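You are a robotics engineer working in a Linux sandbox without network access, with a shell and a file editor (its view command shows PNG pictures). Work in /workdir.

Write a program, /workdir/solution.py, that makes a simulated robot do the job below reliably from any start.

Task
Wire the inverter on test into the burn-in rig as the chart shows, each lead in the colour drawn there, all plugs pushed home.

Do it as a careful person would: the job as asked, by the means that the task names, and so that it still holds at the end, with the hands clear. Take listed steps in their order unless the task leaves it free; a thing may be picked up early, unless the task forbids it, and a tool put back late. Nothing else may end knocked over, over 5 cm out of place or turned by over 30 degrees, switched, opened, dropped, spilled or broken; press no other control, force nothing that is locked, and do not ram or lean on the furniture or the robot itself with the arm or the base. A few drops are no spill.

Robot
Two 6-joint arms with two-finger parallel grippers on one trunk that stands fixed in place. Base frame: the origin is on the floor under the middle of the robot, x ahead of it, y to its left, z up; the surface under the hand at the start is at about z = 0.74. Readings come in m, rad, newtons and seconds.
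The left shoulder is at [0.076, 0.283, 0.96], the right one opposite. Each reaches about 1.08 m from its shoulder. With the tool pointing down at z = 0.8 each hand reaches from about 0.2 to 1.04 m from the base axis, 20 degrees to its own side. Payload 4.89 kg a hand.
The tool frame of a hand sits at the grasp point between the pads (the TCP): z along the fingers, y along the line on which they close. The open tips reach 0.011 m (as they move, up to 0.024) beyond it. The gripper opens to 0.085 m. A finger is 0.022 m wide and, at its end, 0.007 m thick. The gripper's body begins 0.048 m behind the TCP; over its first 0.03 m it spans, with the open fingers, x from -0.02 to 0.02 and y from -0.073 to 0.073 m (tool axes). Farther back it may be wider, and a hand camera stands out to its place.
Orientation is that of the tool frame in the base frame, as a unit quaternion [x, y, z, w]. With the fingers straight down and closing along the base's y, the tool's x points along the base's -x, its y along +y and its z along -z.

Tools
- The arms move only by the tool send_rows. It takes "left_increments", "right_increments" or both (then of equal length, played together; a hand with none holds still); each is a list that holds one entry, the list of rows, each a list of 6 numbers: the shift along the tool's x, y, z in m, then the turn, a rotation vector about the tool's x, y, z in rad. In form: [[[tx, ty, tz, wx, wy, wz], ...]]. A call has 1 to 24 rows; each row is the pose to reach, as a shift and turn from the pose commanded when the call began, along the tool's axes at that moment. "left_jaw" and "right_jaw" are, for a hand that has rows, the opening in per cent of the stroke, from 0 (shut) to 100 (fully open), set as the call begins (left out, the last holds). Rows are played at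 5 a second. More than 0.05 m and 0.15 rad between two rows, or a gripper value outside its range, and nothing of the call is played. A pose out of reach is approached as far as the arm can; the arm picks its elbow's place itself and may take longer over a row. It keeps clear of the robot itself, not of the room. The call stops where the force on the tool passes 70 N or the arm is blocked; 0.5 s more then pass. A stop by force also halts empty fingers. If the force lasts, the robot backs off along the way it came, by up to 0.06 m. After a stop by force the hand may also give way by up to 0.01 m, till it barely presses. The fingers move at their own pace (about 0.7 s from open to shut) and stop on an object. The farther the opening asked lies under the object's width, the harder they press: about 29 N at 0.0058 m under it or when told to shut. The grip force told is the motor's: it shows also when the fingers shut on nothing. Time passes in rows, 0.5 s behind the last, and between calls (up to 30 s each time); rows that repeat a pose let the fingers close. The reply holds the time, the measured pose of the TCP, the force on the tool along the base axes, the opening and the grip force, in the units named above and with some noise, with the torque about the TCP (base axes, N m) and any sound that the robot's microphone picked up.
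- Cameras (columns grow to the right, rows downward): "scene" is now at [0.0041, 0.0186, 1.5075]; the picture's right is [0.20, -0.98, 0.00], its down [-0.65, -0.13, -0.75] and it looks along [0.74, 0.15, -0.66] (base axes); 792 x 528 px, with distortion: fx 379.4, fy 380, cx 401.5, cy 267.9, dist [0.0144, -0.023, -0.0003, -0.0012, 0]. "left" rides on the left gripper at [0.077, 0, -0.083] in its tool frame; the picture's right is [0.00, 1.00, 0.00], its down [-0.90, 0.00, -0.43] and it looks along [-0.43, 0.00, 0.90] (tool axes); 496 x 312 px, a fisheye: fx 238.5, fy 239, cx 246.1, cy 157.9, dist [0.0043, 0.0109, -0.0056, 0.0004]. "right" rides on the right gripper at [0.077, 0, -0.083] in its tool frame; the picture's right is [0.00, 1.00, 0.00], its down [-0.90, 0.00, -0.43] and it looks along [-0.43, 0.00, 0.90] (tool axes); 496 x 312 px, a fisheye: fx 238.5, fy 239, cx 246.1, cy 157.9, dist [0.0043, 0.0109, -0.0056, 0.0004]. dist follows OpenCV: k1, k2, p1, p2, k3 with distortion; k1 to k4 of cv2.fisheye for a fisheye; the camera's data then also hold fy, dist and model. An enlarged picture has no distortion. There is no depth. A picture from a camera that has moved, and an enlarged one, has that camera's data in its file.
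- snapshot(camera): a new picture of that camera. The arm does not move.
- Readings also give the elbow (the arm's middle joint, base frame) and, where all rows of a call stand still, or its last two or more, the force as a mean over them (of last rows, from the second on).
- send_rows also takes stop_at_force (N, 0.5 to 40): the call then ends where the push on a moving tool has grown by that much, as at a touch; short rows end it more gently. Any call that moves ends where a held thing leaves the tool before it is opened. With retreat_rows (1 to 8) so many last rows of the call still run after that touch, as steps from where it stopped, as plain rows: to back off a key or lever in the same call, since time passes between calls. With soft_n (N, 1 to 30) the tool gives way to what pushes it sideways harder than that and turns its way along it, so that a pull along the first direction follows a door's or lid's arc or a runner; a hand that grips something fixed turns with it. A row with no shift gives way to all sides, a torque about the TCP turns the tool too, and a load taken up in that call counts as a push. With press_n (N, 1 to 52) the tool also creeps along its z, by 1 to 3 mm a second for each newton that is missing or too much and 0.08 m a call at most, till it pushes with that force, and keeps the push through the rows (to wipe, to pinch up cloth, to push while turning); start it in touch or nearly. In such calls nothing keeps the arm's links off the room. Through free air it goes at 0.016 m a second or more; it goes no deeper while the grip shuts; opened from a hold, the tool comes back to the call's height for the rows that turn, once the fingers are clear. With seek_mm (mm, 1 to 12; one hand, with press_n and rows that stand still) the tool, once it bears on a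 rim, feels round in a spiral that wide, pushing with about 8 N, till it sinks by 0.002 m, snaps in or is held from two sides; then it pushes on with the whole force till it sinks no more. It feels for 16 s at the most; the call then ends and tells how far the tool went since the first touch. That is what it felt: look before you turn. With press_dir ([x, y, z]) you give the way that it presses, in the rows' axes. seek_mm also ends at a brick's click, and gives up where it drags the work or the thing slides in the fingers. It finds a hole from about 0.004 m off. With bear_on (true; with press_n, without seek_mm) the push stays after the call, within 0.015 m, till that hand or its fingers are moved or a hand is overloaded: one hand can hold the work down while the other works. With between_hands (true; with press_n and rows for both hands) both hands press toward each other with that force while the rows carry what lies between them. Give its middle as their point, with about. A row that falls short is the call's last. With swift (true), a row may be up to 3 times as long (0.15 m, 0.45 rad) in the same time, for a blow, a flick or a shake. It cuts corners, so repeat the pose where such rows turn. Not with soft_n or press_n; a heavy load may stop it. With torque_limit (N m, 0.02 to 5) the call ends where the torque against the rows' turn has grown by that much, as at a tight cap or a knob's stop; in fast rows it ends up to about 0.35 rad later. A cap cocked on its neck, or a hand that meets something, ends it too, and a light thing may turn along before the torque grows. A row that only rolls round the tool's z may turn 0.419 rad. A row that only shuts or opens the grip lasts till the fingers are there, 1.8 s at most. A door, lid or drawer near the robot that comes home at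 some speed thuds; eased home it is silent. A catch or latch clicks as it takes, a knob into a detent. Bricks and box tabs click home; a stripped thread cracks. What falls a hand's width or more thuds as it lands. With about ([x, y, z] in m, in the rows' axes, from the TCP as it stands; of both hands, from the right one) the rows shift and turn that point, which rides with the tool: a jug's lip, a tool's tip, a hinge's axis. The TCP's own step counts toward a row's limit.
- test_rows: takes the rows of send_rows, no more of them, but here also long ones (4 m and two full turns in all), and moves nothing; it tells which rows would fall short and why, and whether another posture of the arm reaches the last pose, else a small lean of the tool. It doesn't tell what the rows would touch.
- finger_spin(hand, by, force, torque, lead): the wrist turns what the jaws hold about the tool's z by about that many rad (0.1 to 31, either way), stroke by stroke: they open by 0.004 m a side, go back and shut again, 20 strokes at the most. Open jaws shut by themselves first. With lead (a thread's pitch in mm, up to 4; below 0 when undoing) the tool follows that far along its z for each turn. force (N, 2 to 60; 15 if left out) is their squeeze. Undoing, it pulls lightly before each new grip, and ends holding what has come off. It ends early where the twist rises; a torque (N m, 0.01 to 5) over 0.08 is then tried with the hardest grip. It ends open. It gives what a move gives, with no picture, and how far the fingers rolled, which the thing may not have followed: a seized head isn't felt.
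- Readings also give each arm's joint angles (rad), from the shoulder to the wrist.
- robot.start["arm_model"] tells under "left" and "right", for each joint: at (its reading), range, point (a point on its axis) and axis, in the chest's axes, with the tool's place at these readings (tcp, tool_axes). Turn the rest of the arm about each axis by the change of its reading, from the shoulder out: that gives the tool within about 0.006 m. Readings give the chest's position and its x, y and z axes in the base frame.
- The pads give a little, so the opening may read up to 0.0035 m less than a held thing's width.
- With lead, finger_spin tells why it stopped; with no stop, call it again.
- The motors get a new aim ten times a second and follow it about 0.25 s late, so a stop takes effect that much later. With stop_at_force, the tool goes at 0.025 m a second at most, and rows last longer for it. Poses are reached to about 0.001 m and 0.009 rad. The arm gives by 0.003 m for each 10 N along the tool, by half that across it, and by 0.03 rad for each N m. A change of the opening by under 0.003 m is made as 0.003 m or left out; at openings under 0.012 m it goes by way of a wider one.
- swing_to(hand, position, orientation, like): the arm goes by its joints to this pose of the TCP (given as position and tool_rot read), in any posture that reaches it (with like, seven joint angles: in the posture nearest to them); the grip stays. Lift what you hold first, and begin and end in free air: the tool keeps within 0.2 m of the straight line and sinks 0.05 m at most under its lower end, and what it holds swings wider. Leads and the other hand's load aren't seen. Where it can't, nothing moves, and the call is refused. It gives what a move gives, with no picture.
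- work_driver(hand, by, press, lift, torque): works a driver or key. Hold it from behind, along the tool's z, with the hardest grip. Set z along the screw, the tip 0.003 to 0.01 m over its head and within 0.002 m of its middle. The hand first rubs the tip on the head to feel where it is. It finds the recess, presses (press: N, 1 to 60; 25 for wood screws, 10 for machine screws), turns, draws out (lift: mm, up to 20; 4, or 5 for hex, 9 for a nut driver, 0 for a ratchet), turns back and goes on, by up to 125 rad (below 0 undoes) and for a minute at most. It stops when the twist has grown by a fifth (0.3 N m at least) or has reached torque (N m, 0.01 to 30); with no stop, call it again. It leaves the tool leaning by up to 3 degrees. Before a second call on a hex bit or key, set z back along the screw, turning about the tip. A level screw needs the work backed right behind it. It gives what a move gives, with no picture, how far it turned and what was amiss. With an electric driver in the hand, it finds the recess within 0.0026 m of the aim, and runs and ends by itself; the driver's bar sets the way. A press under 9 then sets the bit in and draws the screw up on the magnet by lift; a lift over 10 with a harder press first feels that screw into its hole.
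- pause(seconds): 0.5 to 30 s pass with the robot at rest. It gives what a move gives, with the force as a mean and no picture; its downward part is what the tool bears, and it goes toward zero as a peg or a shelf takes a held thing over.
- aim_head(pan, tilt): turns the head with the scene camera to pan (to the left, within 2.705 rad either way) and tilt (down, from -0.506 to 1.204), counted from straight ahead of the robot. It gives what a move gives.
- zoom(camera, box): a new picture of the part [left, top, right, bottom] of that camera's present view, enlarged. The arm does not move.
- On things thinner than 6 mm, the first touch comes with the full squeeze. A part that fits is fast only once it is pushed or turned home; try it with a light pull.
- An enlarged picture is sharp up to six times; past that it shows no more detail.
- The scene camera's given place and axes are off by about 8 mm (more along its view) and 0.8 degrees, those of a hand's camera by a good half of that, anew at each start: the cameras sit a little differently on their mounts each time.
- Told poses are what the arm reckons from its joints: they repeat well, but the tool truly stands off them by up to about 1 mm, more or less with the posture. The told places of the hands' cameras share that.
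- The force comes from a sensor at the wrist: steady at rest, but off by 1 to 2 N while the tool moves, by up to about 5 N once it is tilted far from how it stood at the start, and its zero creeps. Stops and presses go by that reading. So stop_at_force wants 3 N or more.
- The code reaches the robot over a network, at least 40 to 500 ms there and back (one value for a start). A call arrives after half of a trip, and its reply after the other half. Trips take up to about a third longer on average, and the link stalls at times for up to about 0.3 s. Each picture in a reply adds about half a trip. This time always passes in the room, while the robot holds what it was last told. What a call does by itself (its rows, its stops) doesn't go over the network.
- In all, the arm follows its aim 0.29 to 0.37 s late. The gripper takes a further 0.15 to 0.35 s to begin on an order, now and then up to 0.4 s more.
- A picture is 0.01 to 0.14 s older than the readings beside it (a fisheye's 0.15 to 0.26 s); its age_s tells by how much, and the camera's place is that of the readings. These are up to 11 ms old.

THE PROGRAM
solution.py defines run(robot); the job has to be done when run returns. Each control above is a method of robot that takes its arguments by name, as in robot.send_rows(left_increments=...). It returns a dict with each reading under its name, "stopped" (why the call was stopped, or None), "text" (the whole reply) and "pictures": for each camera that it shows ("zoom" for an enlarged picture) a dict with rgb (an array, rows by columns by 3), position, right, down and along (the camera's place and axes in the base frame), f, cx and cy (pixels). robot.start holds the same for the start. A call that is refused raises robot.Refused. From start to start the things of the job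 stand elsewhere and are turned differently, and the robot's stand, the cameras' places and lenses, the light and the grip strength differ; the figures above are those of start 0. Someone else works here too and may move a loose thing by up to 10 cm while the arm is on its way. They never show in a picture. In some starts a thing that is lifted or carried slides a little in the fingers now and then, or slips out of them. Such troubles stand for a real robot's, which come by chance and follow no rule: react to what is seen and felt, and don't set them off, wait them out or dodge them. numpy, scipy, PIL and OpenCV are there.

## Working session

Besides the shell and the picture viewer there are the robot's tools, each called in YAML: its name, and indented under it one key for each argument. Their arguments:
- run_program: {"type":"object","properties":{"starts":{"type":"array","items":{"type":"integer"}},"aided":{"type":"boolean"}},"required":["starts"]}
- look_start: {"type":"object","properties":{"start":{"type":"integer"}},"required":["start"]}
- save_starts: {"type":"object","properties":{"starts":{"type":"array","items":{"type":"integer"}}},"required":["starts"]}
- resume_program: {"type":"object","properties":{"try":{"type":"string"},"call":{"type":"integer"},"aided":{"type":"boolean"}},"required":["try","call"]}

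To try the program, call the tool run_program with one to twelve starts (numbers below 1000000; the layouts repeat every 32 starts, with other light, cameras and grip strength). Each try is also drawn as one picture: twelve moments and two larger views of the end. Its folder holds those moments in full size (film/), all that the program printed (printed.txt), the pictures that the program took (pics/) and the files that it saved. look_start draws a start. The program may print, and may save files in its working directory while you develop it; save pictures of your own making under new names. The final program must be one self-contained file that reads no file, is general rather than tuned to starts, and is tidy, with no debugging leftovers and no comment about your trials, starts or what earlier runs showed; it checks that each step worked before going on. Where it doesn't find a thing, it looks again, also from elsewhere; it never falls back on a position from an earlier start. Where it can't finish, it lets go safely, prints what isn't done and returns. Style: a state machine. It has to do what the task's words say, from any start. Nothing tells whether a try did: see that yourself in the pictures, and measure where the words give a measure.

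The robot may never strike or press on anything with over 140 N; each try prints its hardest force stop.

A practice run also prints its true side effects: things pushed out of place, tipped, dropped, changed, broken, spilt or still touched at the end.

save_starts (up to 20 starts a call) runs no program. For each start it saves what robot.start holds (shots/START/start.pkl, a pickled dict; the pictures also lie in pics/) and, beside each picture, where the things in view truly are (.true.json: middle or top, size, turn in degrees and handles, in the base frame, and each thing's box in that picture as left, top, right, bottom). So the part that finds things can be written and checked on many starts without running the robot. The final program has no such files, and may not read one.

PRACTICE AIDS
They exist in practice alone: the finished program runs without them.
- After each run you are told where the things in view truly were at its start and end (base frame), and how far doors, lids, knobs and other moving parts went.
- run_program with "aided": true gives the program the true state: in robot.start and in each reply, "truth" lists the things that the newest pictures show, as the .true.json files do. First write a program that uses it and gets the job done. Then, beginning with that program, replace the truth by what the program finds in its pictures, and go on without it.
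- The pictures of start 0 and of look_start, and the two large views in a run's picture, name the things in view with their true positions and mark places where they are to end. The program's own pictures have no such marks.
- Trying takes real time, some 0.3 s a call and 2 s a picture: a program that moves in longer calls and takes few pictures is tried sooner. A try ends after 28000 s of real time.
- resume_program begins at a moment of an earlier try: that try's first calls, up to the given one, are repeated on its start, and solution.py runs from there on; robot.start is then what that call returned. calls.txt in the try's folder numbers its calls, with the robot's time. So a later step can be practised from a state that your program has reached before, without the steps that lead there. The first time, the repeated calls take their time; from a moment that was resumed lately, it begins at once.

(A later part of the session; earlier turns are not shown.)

```bash
cd /workdir && sed -n 1,420p solution.py
```

```text
"""Wires the inverter on test into the burn-in rig.

The scene camera surveys the bench, and a hand's camera guides each grasp and each
insertion.  The job itself is the state machine in the class Job.
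"""
import itertools
from dataclasses import dataclass

import cv2
import numpy as np
from scipy import ndimage
from scipy.optimize import least_squares
from scipy.spatial import cKDTree
from scipy.spatial.transform import Rotation

UP = np.array([0.0, 0.0, 1.0])

# The rig.  Its twelve sockets, from left to right: name, colour, distance from the first.
SOCKETS = [
    ("supply +", "red", 0.0), ("supply -", "black", 0.050),
    ("ammeter IN", "red", 0.141), ("ammeter OUT", "red", 0.189),
    ("inverter DC-", "black", 0.263), ("inverter DC+", "red", 0.309),
    ("inverter L", "brown", 0.375), ("inverter N", "blue", 0.421),
    ("inverter EARTH", "green", 0.467),
    ("load L", "brown", 0.545), ("load N", "blue", 0.595), ("load EARTH", "green", 0.645),
]
NAME, COLOUR, OFFSET = zip(*SOCKETS)
CHART = [(0, 2), (1, 4), (3, 5), (6, 9), (7, 10), (8, 11)]
COLOURS = ("red", "black", "brown", "blue", "green")
SOCKET_HEIGHT = 0.042
DISC_RADIUS = 0.010
RING_RADIUS = 0.0028
RIG_HEIGHT = 0.130
RIG_HALF_WIDTH = 0.39
BENCH_HEIGHT = 0.74
BENCH_DEPTH = 0.28

# A lead.  Places along a plug count from its middle toward its pin.
TAIL, SHOULDER, WAIST, FACE, TIP = -0.028, -0.018, -0.009, 0.012, 0.028
TAIL_RADIUS, NECK_RADIUS, BODY_RADIUS, RIM_RADIUS = 0.0026, 0.0040, 0.0060, 0.0054
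CABLE_RADIUS, CABLE_LENGTH = 0.002, 0.35

# The hands.
STROKE = 0.085
FINGER_REACH = 0.024
FINGER_HALF_WIDTH = 0.011
FINGER_THICKNESS = 0.007
FINGERTIP_MARK = np.array([FINGER_HALF_WIDTH, 0.0, 0.0202])
MOUNT_DOUBT = [0.006, 0.006, 0.012, 0.01, 0.01, 0.01]
WORK_TILT, PRESS_TILT = 0.25, 0.04
ARM_FOOT = np.array([0.06, 0.42])
ARM_REACH = 0.90
PARK_HEIGHT = BENCH_HEIGHT + 0.26
WRIST_LENGTH = 0.25
ARM_GIVE = 0.00022
ARM_SAG = 0.15

# The job: how far a seated plug may seem to stand out (more if it has snapped in and a further
# press did not move it), the pull that tells of a caught cable, and how many tries a socket may take.
HOME_GAP, PROVEN_GAP = 0.0015, 0.0025
SNAG_FORCE = 9
PATIENCE = 12


def unit(v):
    return v / np.linalg.norm(v, axis=-1, keepdims=True)


def heading(yaw):
    return np.stack([np.cos(yaw), np.sin(yaw), np.zeros_like(yaw)], -1)


def wrapped(angle):
    return (angle + np.pi) % (2 * np.pi) - np.pi


def ramp(value, zero, one):
    return np.clip((value - zero) / (one - zero), 0, 1)


def turned(rotvec):
    return Rotation.from_rotvec(rotvec).as_matrix()


def pointing(yaw, tilt):
    """The tool's axes when its fingers point down, leaning by `tilt` toward `yaw`."""
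    return turned(yaw * UP) @ turned([0, -tilt, 0]) @ np.diag([-1.0, 1.0, -1.0])


@dataclass
class Pose:
    position: np.ndarray
    axes: np.ndarray

    @property
    def yaw(self):
        return np.arctan2(-self.axes[0, 1], self.axes[1, 1])

    def shifted(self, shift):
        return Pose(self.position + shift, self.axes)

    def local(self, points):
        return (points - self.position) @ self.axes

    def outer(self, points):
        return self.position + points @ self.axes.T


@dataclass
class Rig:
    """The row of sockets: its middle, and the way that plugs go in."""
    middle: np.ndarray
    yaw: float = 0.0

    @property
    def inward(self):
        return heading(self.yaw)

    @property
    def left(self):
        return heading(self.yaw + np.pi / 2)

    @property
    def sockets(self):
        return self.middle + np.outer(OFFSET[-1] / 2 - np.array(OFFSET), self.left)

    @property
    def bench(self):
        return self.middle[2] - SOCKET_HEIGHT

    def depth(self, points):
        """How far points lie behind the panels; below zero in front of them."""
        return (points - self.middle) @ self.inward

    def on_bench(self, depth, left, height=0.0):
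        return self.middle + depth * self.inward + left * self.left + (height - SOCKET_HEIGHT) * UP

    def seated(self, socket):
        """The plug as it sits when it is home in this socket."""
        return Plug(COLOUR[socket], self.sockets[socket] - FACE * self.inward, self.inward)


@dataclass(eq=False)
class Plug:
    colour: str
    middle: np.ndarray
    axis: np.ndarray

    @property
    def yaw(self):
        return np.arctan2(self.axis[1], self.axis[0])

    def at(self, along):
        return self.middle + np.multiply.outer(along, self.axis)

    def seen_from(self, pose):
        return Plug(self.colour, pose.local(self.middle), self.axis @ pose.axes)

    def carried_by(self, pose):
        return Plug(self.colour, pose.outer(self.middle), pose.axes @ self.axis)


# ---------------------------------------------------------------- pictures

def camera_pose(picture):
    u, _, vt = np.linalg.svd(np.column_stack([picture[k] for k in ("right", "down", "along")]))
    return Pose(np.array(picture["position"], float), u @ vt)


class View:
    """An enlarged (pinhole) picture, with its camera's place put right by `fix`."""

    def __init__(self, picture, fix):
        self.rgb = picture["rgb"].astype(np.float32)
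        self.told = camera_pose(picture)
        self.f, self.centre = picture["f"], np.array([picture["cx"], picture["cy"]])
        dimmest = self.rgb.min(2)
        low, high = np.percentile(dimmest, [82, 97])
        self.white = np.median(self.rgb[(dimmest >= low) & (dimmest <= high)], axis=0) + 1
        self.put_right(fix)

    def put_right(self, fix):
        self.eye = self.told.outer(fix[:3])
        self.axes = self.told.axes @ turned(fix[3:])

    def pixels(self, points):
        local = (points - self.eye) @ self.axes
        return self.centre + self.f * local[..., :2] / np.maximum(local[..., 2:], 1e-3)

    def pixel_size(self, point):
        return np.linalg.norm(point - self.eye) / self.f

    def sample(self, points):
        """White-balanced colours at a grid of points; NaN outside the picture."""
        uv = self.pixels(points).astype(np.float32)
        rgb = cv2.remap(self.rgb, uv[..., 0], uv[..., 1], cv2.INTER_LINEAR,
                        borderMode=cv2.BORDER_CONSTANT, borderValue=(np.nan,) * 3)
        return rgb / self.white


def colour_shares(rgb, ground=1.0):
    """For each colour of lead, how much (0 to 1) the white-balanced pixels look like it."""
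    rgb = np.nan_to_num(rgb, nan=1.0)
    red, green, blue = np.moveaxis(rgb, -1, 0)
    high = rgb.max(-1)
    chroma = high - rgb.min(-1)
    vivid = ramp(chroma / (high + 1e-3), 0.22, 0.42) * ramp(chroma, 0.05, 0.11)
    brownish = ramp((green - blue) / (chroma + 1e-3), 0.10, 0.22)
    return {"red": vivid * (red >= high) * (1 - brownish),
            "brown": vivid * (red >= high) * brownish,
            "blue": vivid * (blue >= high),
            "green": vivid * (green >= high),
            "black": (1 - vivid) * ramp(high / ground, 0.58, 0.38)}


def paleness(rgb):
    """High on the bench and the panels, low on every lead and socket."""
    return np.nan_to_num(1.5 * rgb.min(-1) - 0.5 * rgb.max(-1))


# ---------------------------------------------------------------- the rig

def spokes(rig, count):
    angles = np.linspace(0, 2 * np.pi, count, endpoint=False)
    return np.outer(np.cos(angles), rig.left) + np.outer(np.sin(angles), UP), angles


def refine_disc(view, rig, centre):
    """The exact middle of the round disc near this point of the panels, or None."""
    ways, angles = spokes(rig, 48)
    basis = np.column_stack([np.cos(angles), np.sin(angles), np.ones(48),
                             np.cos(2 * angles), np.sin(2 * angles)])
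    radii = np.arange(0.006, 0.0145, 0.0001)
    tolerance = max(0.0004, 0.6 * view.pixel_size(centre))
    for _ in range(2):
        profile = paleness(view.sample(centre + ways[:, None] * radii[:, None]))
        slope = ndimage.gaussian_filter1d(profile, 4, axis=1, order=1, mode="nearest")
        edge = radii[slope.argmax(1)]
        good = slope.max(1) > 0.5 * np.median(slope.max(1))
        for factor in (3, 1.5, 1):
            if good.sum() < 20:
                return None
            fit = np.linalg.lstsq(basis[good], edge[good], rcond=None)[0]
            good = np.abs(basis @ fit - edge) < factor * tolerance
        centre = centre + fit[0] * rig.left + fit[1] * UP
    return centre if good.sum() >= 40 else None


def find_discs(view, rig, half_height):
    """Coloured discs on a pale ground in the plane of the panels: [(colour, point)]."""
    step = 0.0007
    points = (rig.middle + np.arange(-half_height, half_height, step)[:, None, None] * UP
              + np.arange(-0.55, 0.55, step)[:, None] * rig.left)
    shade = np.log(np.nan_to_num(view.sample(points)).min(2) + 0.04)
    size = int(1.4 * DISC_RADIUS / step)
    rows, columns = np.mgrid[-size:size + 1, -size:size + 1] * step / DISC_RADIUS
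    radius, angle = np.hypot(rows, columns), np.arctan2(rows, columns)
    contrast = np.inf
    for way in np.arange(8) * np.pi / 4:
        sector = np.cos(angle - way) > 0.85
        inner = sector & (radius > 0.45) & (radius < 0.8)
        outer = sector & (radius > 1.13) & (radius < 1.35)
        kernel = outer / outer.sum() - inner / inner.sum()
        contrast = np.minimum(contrast, cv2.filter2D(shade, -1, kernel))
    peaks = (contrast == ndimage.maximum_filter(contrast, 2 * size)) & (contrast > 0.3)
    discs = []
    for point in points[peaks]:
        centre = refine_disc(view, rig, point)
        if centre is not None:
            rings = centre + DISC_RADIUS * np.multiply.outer([0.65, 1.25], spokes(rig, 16)[0])
            inside, outside = np.median(np.nan_to_num(view.sample(rings)), axis=1)
            shares = colour_shares(inside / (outside + 1e-3))
            discs.append((max(shares, key=shares.get), centre))
    return discs


def match_discs(discs, rig, slack):
    """Which disc is which socket, by their colours and spacing: {socket: point}."""
    sockets, best = rig.sockets, {}
    named = [(i, point) for colour, point in discs for i in range(12) if COLOUR[i] == colour
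             and np.linalg.norm(point - sockets[i]) < slack]
    for (i, first), (j, second) in itertools.permutations(named, 2):
        if i >= j:
            continue
        run = (second - first) / (OFFSET[j] - OFFSET[i])
        if np.linalg.norm(run + rig.left) < 0.25:
            match = {k: point for k, point in named
                     if np.linalg.norm(first + run * (OFFSET[k] - OFFSET[i]) - point) < 0.005}
            best = max(best, match, key=len)
    return best


def sight(view, rig, half_height, slack):
    """The view, with the sockets that it shows: (view, {socket: pixel})."""
    match = match_discs(find_discs(view, rig, half_height), rig, slack)
    return view, {socket: view.pixels(point) for socket, point in match.items()}


def find_fingertips(view, tool):
    """Where the shut fingers end in the picture, at the dark seam between their pads, or None."""
    step = 0.00005
    along, across = np.arange(-0.017, 0.01, step), np.arange(-0.018, 0.018, step)
    points = tool.outer(FINGERTIP_MARK + along[:, None, None] * [0, 0, 1] + across[:, None] * [0, 1, 0])
    rgb = np.nan_to_num(view.sample(points))
    shade = ndimage.gaussian_filter1d(np.median(rgb[along < -0.011].mean(2), axis=0), 10)
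    left, right = (np.roll(shade, round(aside / step)) for aside in (0.0022, -0.0022))
    seam = (np.minimum(left, right) - shade) * (np.maximum(left, right) < 0.75) * (np.abs(across) < 0.012)
    near = np.abs(across - across[seam.argmax()]) < 0.001
    column = np.where(near, ndimage.gaussian_filter1d(shade, 10, order=2), -np.inf).argmax()
    flanks = rgb[:, np.abs(np.abs(across - across[column]) - 0.003) < 0.0015]
    edges = np.linalg.norm(ndimage.gaussian_filter(flanks, (4, 4, 0), order=(1, 0, 0)), axis=2)
    row = np.where(along > -0.01, np.sqrt(edges).mean(1), 0).argmax()
    return view.pixels(points[row, column]) if seam.max() > 0.3 * shade[column] else None


def adjust(sightings, rig, rig_doubt, marks=()):
    """Fits the rig's place and the camera's mounting error to [(view, {socket: pixel})].

    `marks` are further points whose place is known: [(view, point, pixel)].
    Returns the rig, the error, and the typical misfit in pixels.
    """
    doubt = np.concatenate([rig_doubt, MOUNT_DOUBT])

    def unpack(x):
        change = x * doubt
        return Rig(rig.middle + change[:3], rig.yaw + change[3]), change[4:]

    def misfit(x):
        trial, fix = unpack(x)
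        sockets = [(view, trial.sockets[list(seen)], list(seen.values())) for view, seen in sightings]
        errors = []
        for view, points, pixels in [*sockets, *marks]:
            view.put_right(fix)
            errors.append(np.ravel(view.pixels(points) - pixels))
        return np.concatenate(errors)

    x = least_squares(lambda x: np.concatenate([misfit(x) / 0.4, x]), np.zeros(10)).x
    return *unpack(x), np.sqrt(np.mean(misfit(x) ** 2))


def find_hole(view, rig, guess):
    """The middle of the pale ring round a socket's hole near `guess`, or None.

    Of the points on the line of sight it gives the nearest to `guess`.
    """
    step, half = 0.0001, 85
    span = np.arange(-half, half + 1) * step
    points = guess + span[:, None, None] * UP + span[:, None] * rig.left
    shade = np.log(np.nan_to_num(view.sample(points)).min(2) + 0.04)
    rows, columns = np.mgrid[-42:43, -42:43] * step
    off_ring, angle = np.hypot(rows, columns) - RING_RADIUS, np.arctan2(rows, columns)
    ridges = []
    for way in np.arange(8) * np.pi / 4:
        sector = np.cos(angle - way) > 0.92
        bands = [sector & (np.abs(off_ring - at) < 0.0002) for at in (0, -0.0008, 0.0008)]
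        ring, inside, outside = (cv2.filter2D(shade, -1, band / band.sum()) for band in bands)
        ridges.append(ring - np.maximum(inside, outside))
    score = np.sort(ridges, axis=0)[:6].mean(0)[42:-42, 42:-42]
    best = np.unravel_index(score.argmax(), score.shape)
    if score[best] < 0.12:
        return None
    ray = unit(points[42:-42, 42:-42][best] - view.eye)
    return view.eye + ray * (ray @ (guess - view.eye))


# ---------------------------------------------------------------- plugs

def outline(plug, eye, held=False):
    """Points on the outline of a plug's coloured part as seen from `eye`.

    Returns the points, their outward normals and their places along the plug.  The flanks
    of a held plug's body are left out, since the fingers touch them.
    """
    to_eye = eye - plug.middle
    near = unit(to_eye - (to_eye @ plug.axis) * plug.axis)
    side = np.cross(plug.axis, near)
    facing = -np.sign(to_eye @ plug.axis + 1e-9)
    flare = (NECK_RADIUS - TAIL_RADIUS) / (SHOULDER - TAIL)
    taper = (RIM_RADIUS - BODY_RADIUS) / (FACE - TAIL)
    flanks = [(s, TAIL_RADIUS + flare * (s - TAIL), flare) for s in np.linspace(-0.027, -0.023, 6)]
    if not held:
        flanks += [(s, BODY_RADIUS + taper * (s - TAIL), taper) for s in np.linspace(-0.016, 0.011, 12)]
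    rims = ([(FACE, RIM_RADIUS, a, 1) for a in np.linspace(0.45, 1.15, 7)]
            + [(SHOULDER, RIM_RADIUS, a, -1) for a in (0.85, 1.0)]
            + [(TAIL, TAIL_RADIUS, a, -1) for a in (1.0, 1.15)])
    rows = []
    for out in (side, -side):
        for along, radius, slope in flanks:
            lean = -slope * facing * abs(to_eye @ plug.axis) / (to_eye @ near)
            lean = np.clip(radius / (to_eye @ near) - lean, -0.9, 0.9)
            spoke = out * np.sqrt(1 - lean ** 2) + near * lean
            rows.append((plug.at(along) + radius * spoke, plug.axis + slope * spoke, out, along))
        for along, radius, angle, end in rims:
            bulge = near * facing * end
            spoke = out * np.sin(angle) + bulge * np.cos(angle)
            tangent = out * np.cos(angle) - bulge * np.sin(angle)
            rows.append((plug.at(along) + radius * spoke, tangent, out + end * plug.axis, along))
    points, tangents, outward, along = (np.array(column) for column in zip(*rows))
    normals = unit(np.cross(points - eye, tangents))
    return points, normals * np.sign(np.sum(normals * outward, 1))[:, None], along


def edge_merit(colour, inside, outside):
    """How much (0 to 1) pairs of pixels look like a plug of this colour against paler ground."""
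    ground = np.nan_to_num(outside.min(-1)) + 1e-3
    own = colour_shares(inside, 1.5 * ground)[colour]
    return (ramp(own, 0.2, 0.6) * ramp(paleness(outside) - paleness(inside), 0.05, 0.10)
            * np.isfinite(inside[..., 0]))


def plug_edges(view, plug, reach, held):
    """Where the picture shows the plug's outline: points, normals and outward offsets."""
    points, normals, _ = outline(plug, view.eye, held)
    pixel = view.pixel_size(plug.middle)
    step = max(pixel / 2, 0.00005)
    band = round(max(2.5 * pixel, 0.0005 if held else 0.001) / step)
    count = int(reach / step) + band + 1
    offsets = np.arange(-count, count + 1) * step
    rgb = view.sample(points[:, None] + offsets[:, None] * normals[:, None])
    pale = paleness(rgb)
```

```bash
cd /workdir && sed -n 420,900p solution.py
```

```text
    pale = paleness(rgb)
    slope = ndimage.gaussian_filter1d(pale, max(pixel / step, 1.5), axis=1, order=1, mode="nearest")
    merit = slope * edge_merit(plug.colour, np.roll(rgb, band, 1), np.roll(rgb, -band, 1))
    merit[:, :band + 1] = merit[:, -band - 1:] = 0
    index, rows = merit.argmax(1), np.arange(len(points))
    before, peak, after = (slope[rows, index + k] for k in (-1, 0, 1))
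    found = (merit[rows, index] > 0) & (peak >= before) & (peak >= after)
    nudge = 0.5 * (before - after) / np.minimum(before - 2 * peak + after, -1e-9)
    return points[found], normals[found], (offsets[index] + nudge * step)[found]


def fit_plug(views, plug, doubt, reach=0.003, held=False):
    """Fits a plug to its outline in the views.  Returns it and the share of outline that agrees.

    `doubt` tells how far it may lie from where it is given: along, sideways, upward,
    in yaw and in pitch.  Blur and gloss swell or shrink the outline, so the widths of the
    body and of the strain relief are fitted too.
    """
    side = unit(np.cross(UP, plug.axis))
    frame = np.array([plug.axis, side, np.cross(plug.axis, side)])
    noise = 0.00005 + 0.3 * np.mean([view.pixel_size(plug.middle) for view in views])
    doubt, change, fitted = np.append(doubt, [0.0002, 0.0004]), np.zeros(7), plug
    for scale in (1, 1, 0.6, 0.4, 0.25, 0.15, 0.1):
        window = max(reach * scale, 5 * noise)
        edges = [plug_edges(view, fitted, window, held) for view in views]
        points, normals, offsets = (np.concatenate(part) for part in zip(*edges))
        arms = np.cross(points - fitted.middle, normals)
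        relief = (points - fitted.middle) @ fitted.axis < SHOULDER - 0.002
        slopes = np.column_stack([normals @ frame.T, arms @ frame[2], -arms @ frame[1], ~relief, relief])
        offsets, step = offsets - slopes[:, 5:] @ change[5:], np.zeros(7)
        for _ in range(4):
            weight = 1 / (1 + ((offsets - slopes @ step) / (0.4 * window)) ** 2) ** 2 / (2 * noise) ** 2
            step = np.linalg.solve(slopes.T * weight @ slopes + np.diag(doubt ** -2),
                                   slopes.T * weight @ offsets - change / doubt ** 2)
        change += step
        fitted = Plug(plug.colour, plug.middle + change[:3] @ frame,
                      unit(plug.axis + np.tan(change[3:5]) @ frame[1:]))
    agreeing = np.abs(offsets - slopes @ step) < 2.5 * noise
    return fitted, agreeing.sum() / (len(views) * len(outline(plug, views[0].eye, held)[0]))


def search_held_plug(view, plug):
    """The least slide between the fingers that lays the plug's outline on the picture's."""
    side = unit(np.cross(UP, plug.axis))
    up = np.cross(plug.axis, side)
    across = unit(np.cross(side, plug.middle - view.eye))
    slides = np.linspace(-0.012, 0.012, 81)
    best, best_score = plug, -np.inf
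    for pitch, aside in itertools.product(np.linspace(-0.6, 0.6, 49), (0, -0.0004, 0.0004)):
        axis = unit(plug.axis + np.tan(pitch) * up)
        trial = Plug(plug.colour, plug.at(WAIST) - WAIST * axis + aside * side, axis)
        points, normals, _ = outline(trial, view.eye, held=True)
        points = points + np.outer(slides, across)[:, None]
        inside, outside = (view.sample(points + gap * normals) for gap in (-0.0004, 0.0004))
        score = edge_merit(plug.colour, inside, outside).sum(1) - 200 * np.abs(slides) - 4 * abs(pitch)
        if score.max() > best_score:
            best_score = score.max()
            best = Plug(plug.colour, trial.middle + slides[score.argmax()] * across, axis)
    return best


def find_held_plug(view, expected):
    """The held plug, also if it has slid in the fingers, and the share of outline that agrees."""
    plug, agreement = fit_plug([view], expected, [0.0007, 0.0005, 0.0005, 0.015, 0.025], 0.0015, held=True)
    slid, better = fit_plug([view], search_held_plug(view, expected),
                            [0.0007, 0.0005, 0.0005, 0.015, 0.05], 0.001, held=True)
    return (slid, better) if better > agreement + 0.08 else (plug, agreement)


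class Plan:
    """A map of the leads in a box of the bench, from views that were taken from one place."""

    def __init__(self, views, rig, low, high, step):
        self.rig, self.low, self.step, self.eye = rig, np.array(low[:2]), step, views[0].eye
        self.level = rig.bench + BODY_RADIUS
        x, y = np.meshgrid(*(np.arange(a, b, step) for a, b in zip(low[:2], high[:2])), indexing="ij")
        self.points = np.stack([x, y, np.full_like(x, self.level)], -1)
        rgb = views[0].sample(self.points)
        for view in views[1:]:
            rgb = np.where(np.isnan(rgb), view.sample(self.points), rgb)
        size = int(0.04 / step) | 1
        smooth = cv2.blur(np.nan_to_num(rgb, nan=1.0).min(2), (3, 3))
        ground = cv2.morphologyEx(smooth, cv2.MORPH_CLOSE, np.ones((size, size), np.uint8))
        self.shares = colour_shares(rgb, ground + 1e-3)
        depth = rig.depth(self.points)
        for colour in ("black", "green"):
            self.shares[colour] *= (ground > 0.35) & (depth > -BENCH_DEPTH)
        self.bench = (depth < -0.005) & (depth > -BENCH_DEPTH)
        self.taken = np.maximum(np.minimum(sum(self.shares.values()), 1), np.isnan(rgb[..., 0]))

    def flattened(self, points):
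        """Where points show on the map."""
        return self.eye + (points - self.eye) * (self.level - self.eye[2]) / (points - self.eye)[..., 2:]

    def read(self, layer, points, outside=0.0):
        index = np.rint((points[..., :2] - self.low) / self.step).astype(int)
        within = np.all((index >= 0) & (index < layer.shape), -1)
        index = np.where(within[..., None], index, 0)
        return np.where(within, layer[index[..., 0], index[..., 1]], outside)

    def add_pins(self, plugs):
        """Marks the bare pins as taken, since their metal looks like the bench."""
        for plug in plugs:
            self.taken[self.near(plug.at(np.linspace(FACE, TIP, 9)), 0.0025)] = 1

    def near(self, points, distance):
        """The cells of the map within this distance of the points."""
        gaps = cKDTree(points[:, :2]).query(self.points[..., :2], distance_upper_bound=distance)[0]
        return np.isfinite(gaps)

    def others(self, colour):
        return np.minimum(sum(self.shares[other] for other in COLOURS if other != colour), 1)

    def plugs(self, colour):
        """The loose plugs of one colour, the clearest first."""
        own = self.shares[colour] * self.bench
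        other = self.others(colour) * self.bench
        width = int(0.008 / self.step) | 1
        thick = cv2.blur(own, (width, width)) > 0.6
        labels, count = ndimage.label(thick)
        stride = max(round(0.0015 / self.step), 1)
        found = []
        for label in range(1, count + 1):
            blob = labels == label
            if blob.sum() * self.step ** 2 > 3e-5:
                blob = ndimage.binary_dilation(blob, iterations=2 * stride)
                spots = self.points[::stride, ::stride][blob[::stride, ::stride]][:3000]
                found += self._match(colour, spots, own + 0.6 * other, own)
        kept = []
        for _, plug in sorted(found, key=lambda item: -item[0]):
            gaps = [np.linalg.norm(plug.at(np.linspace(-0.014, 0.008, 5))[:, None]
                                   - rival.at(np.linspace(SHOULDER, FACE, 9)), axis=2).min()
                    for rival in kept]
            if min(gaps, default=1) > 0.007:
                kept.append(plug)
        return kept

    def _match(self, colour, spots, covered, own):
        """Tries a plug's shape at these spots in every direction: [(score, plug)]."""
        centre, found = spots.mean(0), []
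        for yaw in np.arange(72) * np.pi / 36:
            plug = Plug(colour, centre, heading(yaw))
            points, normals, along = outline(plug, self.eye)
            body = (along > SHOULDER) & (along < FACE)

            def mean(layer, probes):
                return self.read(layer, spots[:, None] + self.flattened(probes) - centre).mean(1)

            core = np.vstack([(points - 0.0018 * normals)[body | (along == FACE)],
                              plug.at(np.linspace(-0.014, 0.009, 8))])
            filled, truly = mean(np.minimum(covered, 1), core), mean(own, core)
            score = (filled - 0.4 * mean(own, (points + 0.003 * normals)[body])
                     + 0.25 * (mean(covered, plug.at(np.linspace(-0.034, -0.021, 6))) - 1)
                     - 0.25 * mean(own, np.vstack([(points + 0.003 * normals)[along == FACE],
                                                   plug.at(np.linspace(0.021, 0.030, 10))]))
                     - 0.25 * mean(own, (points + 0.0028 * normals)[along < SHOULDER]))
            score = np.where((truly > 0.55) & (score > 0.6), score, 0)
            for _ in range(3):
                best = score.argmax()
                if score[best] > 0:
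                    found.append((score[best], Plug(colour, spots[best], plug.axis)))
                score[np.linalg.norm(spots - spots[best], axis=1) < 0.01] = 0
        return found

    def follow(self, plug, length):
        """Follows the cable from a plug's tail, by a beam search that favours gentle bends.

        Returns, for each 5 mm of the way, the surviving (paths, headings, scores).
        """
        own = self.shares[plug.colour]
        width = int(0.003 / self.step) | 1
        merit = cv2.blur(np.maximum(own, 0.5 * self.others(plug.colour)), (width, width)) - 0.7
        start, behind = self.flattened(plug.at(np.array([TAIL, TAIL - 0.01])))
        yaws = np.full(5, np.arctan2(*(behind - start)[1::-1]))
        paths = (start + np.outer(np.linspace(-0.003, 0.003, 5), heading(yaws[0] + np.pi / 2)))[:, None]
        scores, stages = np.zeros(5), []
        bends = np.array([0, -0.1, 0.1, -0.22, 0.22, -0.4, 0.4, -0.65, 0.65])
        for _ in range(round(length / 0.005)):
            yaw = (yaws[:, None] + bends).ravel()
            parent = np.repeat(np.arange(len(yaws)), len(bends))
            end = paths[parent, -1] + 0.005 * heading(yaw)
            score = (scores[parent] + self.read(merit, end, -0.2) - 1.5 * np.tile(bends, len(yaws)) ** 2
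                     + self.read(merit, end - 0.0025 * heading(yaw), -0.2))
            order = np.argsort(-score)
            cells = np.rint(np.column_stack([end[order, :2] / 0.0015, yaw[order] / 0.15])).astype(int)
            keep = order[np.sort(np.unique(cells, axis=0, return_index=True)[1])[:400]]
            paths = np.concatenate([paths[parent[keep]], end[keep, None]], 1)
            yaws, scores = yaw[keep], score[keep]
            stages.append((paths, yaws, scores))
        return stages

    def links(self, plug, ends):
        """How well the cable from `plug` leads to each of the plugs `ends`."""
        best = np.full(len(ends), -100.0)
        for paths, yaws, scores in self.follow(plug, CABLE_LENGTH + 0.07):
            stretch = (0.005 * (paths.shape[1] - 1) - CABLE_LENGTH) / 0.03
            for i, end in enumerate(ends):
                tail, middle = self.flattened(end.at(np.array([TAIL, 0.0])))
                miss = np.linalg.norm(paths[:, -1] - tail, axis=1) / 0.006
                skew = wrapped(yaws - np.arctan2(*(middle - tail)[1::-1])) / 0.5
                best[i] = max(best[i], np.max(scores - miss ** 2 - skew ** 2 - stretch ** 2))
        return best



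# ---------------------------------------------------------------- the robot

class Camera:
    """Takes enlarged pictures; `fix` is the error of its mounting, as far as it is known."""

    def __init__(self, robot, name):
        picture = robot.start["pictures"][name]
        self.robot, self.name, self.fix = robot, name, np.zeros(6)
        self.f, self.centre = picture["f"], np.array([picture["cx"], picture["cy"]])
        self.size = np.array(picture["rgb"].shape[1::-1])
        self.fisheye = picture.get("model") == "fisheye"

    def look(self, pose, points):
        """A view of the box round these points, for the camera standing at `pose`."""
        local = pose.local(np.array(points))
        radius = np.linalg.norm(local[:, :2], axis=1, keepdims=True) + 1e-9
        angle = np.minimum(np.arctan2(radius, local[:, 2:]), 1.3)
        pixels = self.centre + self.f * local[:, :2] / radius * (angle if self.fisheye else np.tan(angle))
        low = np.clip(pixels.min(0), 0, self.size - 40)
        high = np.clip(pixels.max(0), low + 40, self.size)
        box = [int(edge) for edge in (*low, *high)]
        return View(self.robot.zoom(camera=self.name, box=box)["pictures"]["zoom"], self.fix)


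class Arm:
    """An arm with its gripper and its camera.  `rig` is the rig as that camera sees it."""

    def __init__(self, robot, name):
        self.robot, self.name, self.side = robot, name, 1 if name == "left" else -1
        self.foot = ARM_FOOT * [1, self.side]
        self.camera, self.rig, self.yaw, self.snapped = Camera(robot, name), None, 0.0, False
        self.idle_force = np.zeros(3)
        self._read(robot.start)
        eye = camera_pose(robot.start["pictures"][name])
        self.mount = Pose(self.pose.local(eye.position), self.pose.axes.T @ eye.axes)

    def _read(self, reply):
        self.pose = Pose(np.array(reply[f"{self.name}_position"]),
                         Rotation.from_quat(reply[f"{self.name}_tool_rot"]).as_matrix())
        self.yaw += wrapped(self.pose.yaw - self.yaw)
        self.force = np.array(reply[f"{self.name}_ft_force"]) - self.idle_force
        self.width = reply[f"{self.name}_width"]
        self.stopped = reply["stopped"]
        self.snapped |= "snap" in reply["text"]

    def tare(self):
        """Counts forces and sounds from now on."""
        self.idle_force = self.idle_force + self.force
        self.force, self.snapped = np.zeros(3), False

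    def _send(self, rows, opening=None, **options):
        options[f"{self.name}_increments"] = [np.asarray(rows, float).tolist()]
        if opening is not None:
            options[f"{self.name}_jaw"] = 100 * opening / STROKE
        self._read(self.robot.send_rows(**options))

    def wrist(self, pose):
        return (pose.position - WRIST_LENGTH * pose.axes[:, 2])[:2] - self.foot

    def roll(self, pose):
        """How far the wrist is rolled at this pose."""
        return wrapped(pose.yaw - np.arctan2(*self.wrist(pose)[::-1]))

    def reaches(self, pose):
        return np.linalg.norm(self.wrist(pose)) < ARM_REACH and abs(self.roll(pose)) < 2.8

    def _route(self, goals, paces):
        """Poses that lead through the goals without winding the wrist past its ends."""
        route, start, yaw = [], self.pose, self.yaw
        for goal, pace in zip(goals, np.broadcast_to(paces, len(goals))):
            turn = np.arctan2(*self.wrist(goal)[::-1]) + self.roll(goal) - yaw
            lean = Rotation.from_matrix((turned(turn * UP) @ start.axes).T @ goal.axes).as_rotvec()
            shift = goal.position - start.position
            count = int(0.98 + max(np.linalg.norm(shift) / pace,
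                                   (abs(turn) + np.linalg.norm(lean)) / np.clip(5 * pace, 0.03, 0.14)))
            route += [Pose(start.position + share * shift,
                           turned(share * turn * UP) @ start.axes @ turned(share * lean))
                      for share in np.arange(1, count + 1) / count]
            start, yaw = goal, yaw + turn
        return route

    def move(self, *goals, pace=0.045, opening=None, **options):
        """Goes through the goals by `pace` metres a row.  Tells whether nothing stopped it."""
        route = self._route(goals, pace) + [goals[-1]]
        for first in range(0, len(route), 20):
            rows = [[*self.pose.local(pose.position),
                     *Rotation.from_matrix(self.pose.axes.T @ pose.axes).as_rotvec()]
                    for pose in route[first:first + 20]]
            if first:
                lead = np.multiply.outer([1 / 3, 2 / 3], rows[0])
                rows = [*lead, *rows]
            self._send(rows, opening, **options)
            if self.stopped:
                return False
        return True

    def settle(self, goal):
        """Takes out what is left of the way to the goal."""
        for _ in range(2):
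            if np.linalg.norm(goal.position - self.pose.position) > 0.0005:
                self.move(goal, pace=0.01)

    def set_jaws(self, opening, shift=np.zeros(3)):
        self._send([[*shift @ self.pose.axes, 0, 0, 0]] * 3, opening)

    def relax(self):
        """Yields to the force on the tool, so that the hand does not spring when it opens."""
        for _ in range(2):
            if np.linalg.norm(self.force) > 6:
                self.move(self.pose.shifted(ARM_GIVE * self.force), pace=0.003)

    def seek(self, direction):
        """Feels round for a hole in what the held pin bears on, and pushes the pin in."""
        self._send(np.zeros((3, 6)), press_n=15, seek_mm=5, press_dir=(direction @ self.pose.axes).tolist())

    def drive(self, line, held_at, way, length, limit):
        """Pushes the held plug along `way` till it snaps, by `length` and with `limit` N at most.

        Under load the arm sags and swerves, which would cock the pin.  So each step leads
        the tool's point `held_at` back to its height at the pose `line`, and yields sideways.
        """
        start, side = line.outer(held_at), np.cross(UP, way)
        height = start[2]
        for _ in range(16):
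            now, last = self.pose.outer(held_at), self.snapped
            if (now - start) @ way > length or -self.force @ way > (20 if last else limit):
                break
            height += ARM_GIVE * (self.force[2] - np.clip(self.force[2], -2.5, 2.5))
            step = 0.002 if last else 0.003
            shift = (step * way + (height - now[2] + ARM_SAG * step) * UP
                     + 0.7 * ARM_GIVE * (self.force @ side) * side)
            turn = Rotation.from_matrix(self.pose.axes.T @ line.axes).as_rotvec()
            self._send([[*shift @ self.pose.axes, *turn]] * 3, about=held_at.tolist())
            if last or self.stopped:
                break
        self.relax()

    def park(self, **options):
        """Takes the hand out of the scene camera's view of the bench.  Tells whether it got there."""
        goal = Pose(np.array([0.5, 0.62 * self.side, PARK_HEIGHT]), pointing(0.0, 0.0))
        return np.linalg.norm(goal.position - self.pose.position) < 0.02 or self.travel(goal, **options)

    def leave(self):
        """Rises out of the cables' reach and parks, slowly.  Tells whether nothing held it back."""
        above = self.pose.shifted((PARK_HEIGHT - self.pose.position[2]) * UP - 0.05 * self.rig.inward)
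        return self.move(above, stop_at_force=SNAG_FORCE) and self.park(stop_at_force=SNAG_FORCE)

    def travel(self, *goals, **options):
        """Goes to the goals by way of a height that clears the rig."""
        level = BENCH_HEIGHT + RIG_HEIGHT + 0.045
        ends = [end.shifted(max(level - end.position[2], 0) * UP) for end in (self.pose, goals[0])]
        return self.move(*ends, *goals, **options)

    def look_down(self, eye, tilt, points):
        """Takes the camera to `eye`, high over the bench, and looks at the points."""
        axes = pointing(self.rig.yaw, tilt)
        self.travel(Pose(eye - axes @ self.mount.position, axes), opening=STROKE)
        return self.look(points)

    def look(self, points):
        """Lets the arm come to rest, since pictures lag behind the readings, and takes a view."""
        self._read(self.robot.pause(seconds=0.5))
        eye = Pose(self.pose.outer(self.mount.position), self.pose.axes @ self.mount.axes)
        return self.camera.look(eye, points)


def around(points, margin):
    """The points, each with its neighbours at this distance along the base's axes."""
    return (np.atleast_2d(points)[:, None] + margin * np.vstack([np.eye(3), -np.eye(3)])).reshape(-1, 3)


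# ---------------------------------------------------------------- grips

@dataclass
class Grip:
    """Fingers set down on the bench on either side of a point."""
    point: np.ndarray
    yaw: float
    tilt: float
    opening: float

    def pose(self, bench):
        axes = pointing(self.yaw, self.tilt)
        height = bench + FINGER_REACH * np.cos(self.tilt) + FINGER_HALF_WIDTH * np.sin(self.tilt)
        return Pose(self.point + axes[:, 2] * (height - self.point[2]) / axes[2, 2], axes)

    def clutter(self, plan, colour, radius, aside=0.0):
        """Square millimetres of leads under the fingers and, counted twice, between them.

        Left out are the thing to be gripped, which has this colour and radius and lies
        `aside` off the middle, and its shadow, which may look black.
        """
        outer = self.opening / 2 + FINGER_THICKNESS + 0.001
        along = np.linspace(-1, 1, 25) * (FINGER_HALF_WIDTH + 0.001)
        across = np.arange(-outer, outer + 0.0005, 0.001)
        points = plan.flattened(self.point + along[:, None, None] * heading(self.yaw)
                                + across[:, None] * heading(self.yaw + np.pi / 2))
        off = np.abs(across - aside) - radius
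        shares = {name: plan.read(layer, points) for name, layer in plan.shares.items()}
        shares["black"] = shares["black"] * (off < -0.0008)
        foreign = sum(shares.values()) - shares[colour]
        return np.sum(np.where(off < 0.0018, 2 * (foreign > 0.6), plan.read(plan.taken, points, 1.0) > 0.6))


def fixed_things(rig, filled):
    """Points on the rig and on the plugs that sit in it."""
    lefts = np.arange(-RIG_HALF_WIDTH, RIG_HALF_WIDTH, 0.01)
    section = [(0, height) for height in np.arange(0, RIG_HEIGHT, 0.01)]
    section += [(depth, RIG_HEIGHT) for depth in np.arange(0, 0.1, 0.02)]
    points = [rig.on_bench(depth, lefts[:, None], height) for depth, height in section]
    points += [around(rig.seated(i).at(np.arange(TAIL, FACE, 0.005)), BODY_RADIUS) for i in filled]
    return np.vstack(points)


def hand_hits(pose, opening, points, margin=0.004):
    """Whether the hand or its camera, at this pose or on the way up from it, meets the points."""
    levels = [-0.2, -0.078, -0.048, -0.02, 0.0, FINGER_REACH]
    half_x = [0.045, 0.038, 0.02, 0.015, FINGER_HALF_WIDTH, FINGER_HALF_WIDTH]
    half_y = [0.045, 0.073, 0.066, *(opening / 2 + np.array([0.03, 0.015, FINGER_THICKNESS]))]
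    points = points[np.linalg.norm((points - pose.position)[:, :2], axis=1) < 0.17]
    x, y, z = pose.local(np.vstack([points - rise * UP for rise in (0, 0.02, 0.04, 0.07)])).T
    fingers = ((z < FINGER_REACH + margin) & (np.abs(x) < np.interp(z, levels, half_x) + margin)
               & (np.abs(y) < np.interp(z, levels, half_y) + margin))
    camera = (z < -0.055) & (z > -0.15) & (x > 0) & (x < 0.11) & (np.abs(y) < 0.035)
    return bool(np.any(fingers | camera))


def overlain(plan, plug):
    """For how many millimetres cables lie over a plug's front and pin, where it would lift them."""
    along = np.arange(WAIST + FINGER_HALF_WIDTH, TIP - 0.001, 0.001)
    shares = {name: plan.read(layer, plug.at(along)) for name, layer in plan.shares.items()}
    shares[plug.colour] = shares[plug.colour] * (along > FACE + 0.003)
    return np.sum(sum(shares.values()) > 0.6)


def overhung(plan, plug):
    """Whether a cable shows beside a plug's front or pin, and so may cross above them."""
    beside = np.outer([-0.009, 0.009], heading(plug.yaw + np.pi / 2))
    points = plug.at(np.arange(WAIST, TIP + 0.01, 0.001))[:, None] + beside
    return np.sum(plan.read(plan.taken, points) > 0.6) > 2


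def plug_grip(plan, plug, fixed):
    """The best grip on a plug's body for putting it in, and its cost, which is under 1 if clear."""
    best, least = None, np.inf
    for along, opening, aside in itertools.product(WAIST + np.array([0, 0.0025, -0.0025, 0.005]),
                                                   (0.022, 0.018), (0, -0.0015, 0.0015)):
        grip = Grip(plug.at(along) - aside * heading(plug.yaw + np.pi / 2), plug.yaw, WORK_TILT, opening)
        cost = (grip.clutter(plan, plug.colour, BODY_RADIUS, aside) / 25
                + 40 * abs(along - WAIST) + 25 * (0.022 - opening + abs(aside)))
        if cost < least and not hand_hits(grip.pose(plan.rig.bench), opening, fixed):
            best, least = grip, cost
    return best, least + 0.35 * overlain(plan, plug)


def cable_grips(plan, plug, cable, fixed, arm):
    """Grips on the cable behind a plug: (cost, grip, length of cable up to the grip)."""
    for index in range(2, len(cable) - 4, 2):
        point, length = cable[index], 0.005 * index
        way = (cable[index - 2] - cable[index + 2]) * [1, 1, 0]
        if (plan.read(plan.shares[plug.colour], cable[index - 2:index + 3]).mean() < 0.4
                or not plan.read(plan.bench, point - 0.015 * plan.rig.inward)):
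            continue
        for sense in (1, -1):
            grip = Grip(point, np.arctan2(*(sense * way)[1::-1]), 0.0, 0.018)
            pose = grip.pose(plan.rig.bench)
            if arm.reaches(pose) and not hand_hits(pose, grip.opening, fixed):
                clutter = grip.clutter(plan, plug.colour, CABLE_RADIUS + 0.001)
                yield clutter / 10 + 15 * length + 0.2 * abs(grip.yaw), grip, length


def plan_shift(plan, plug, fixed, arm, socket, anchor, vain):
    """A way to draw a hemmed-in plug by its cable to open bench: (grip, grip at the goal) or None.

    `anchor` is the tail of the lead's other plug, if that is seated.  `vain` are the points
    at which the cable has been drawn without moving the plug.
```

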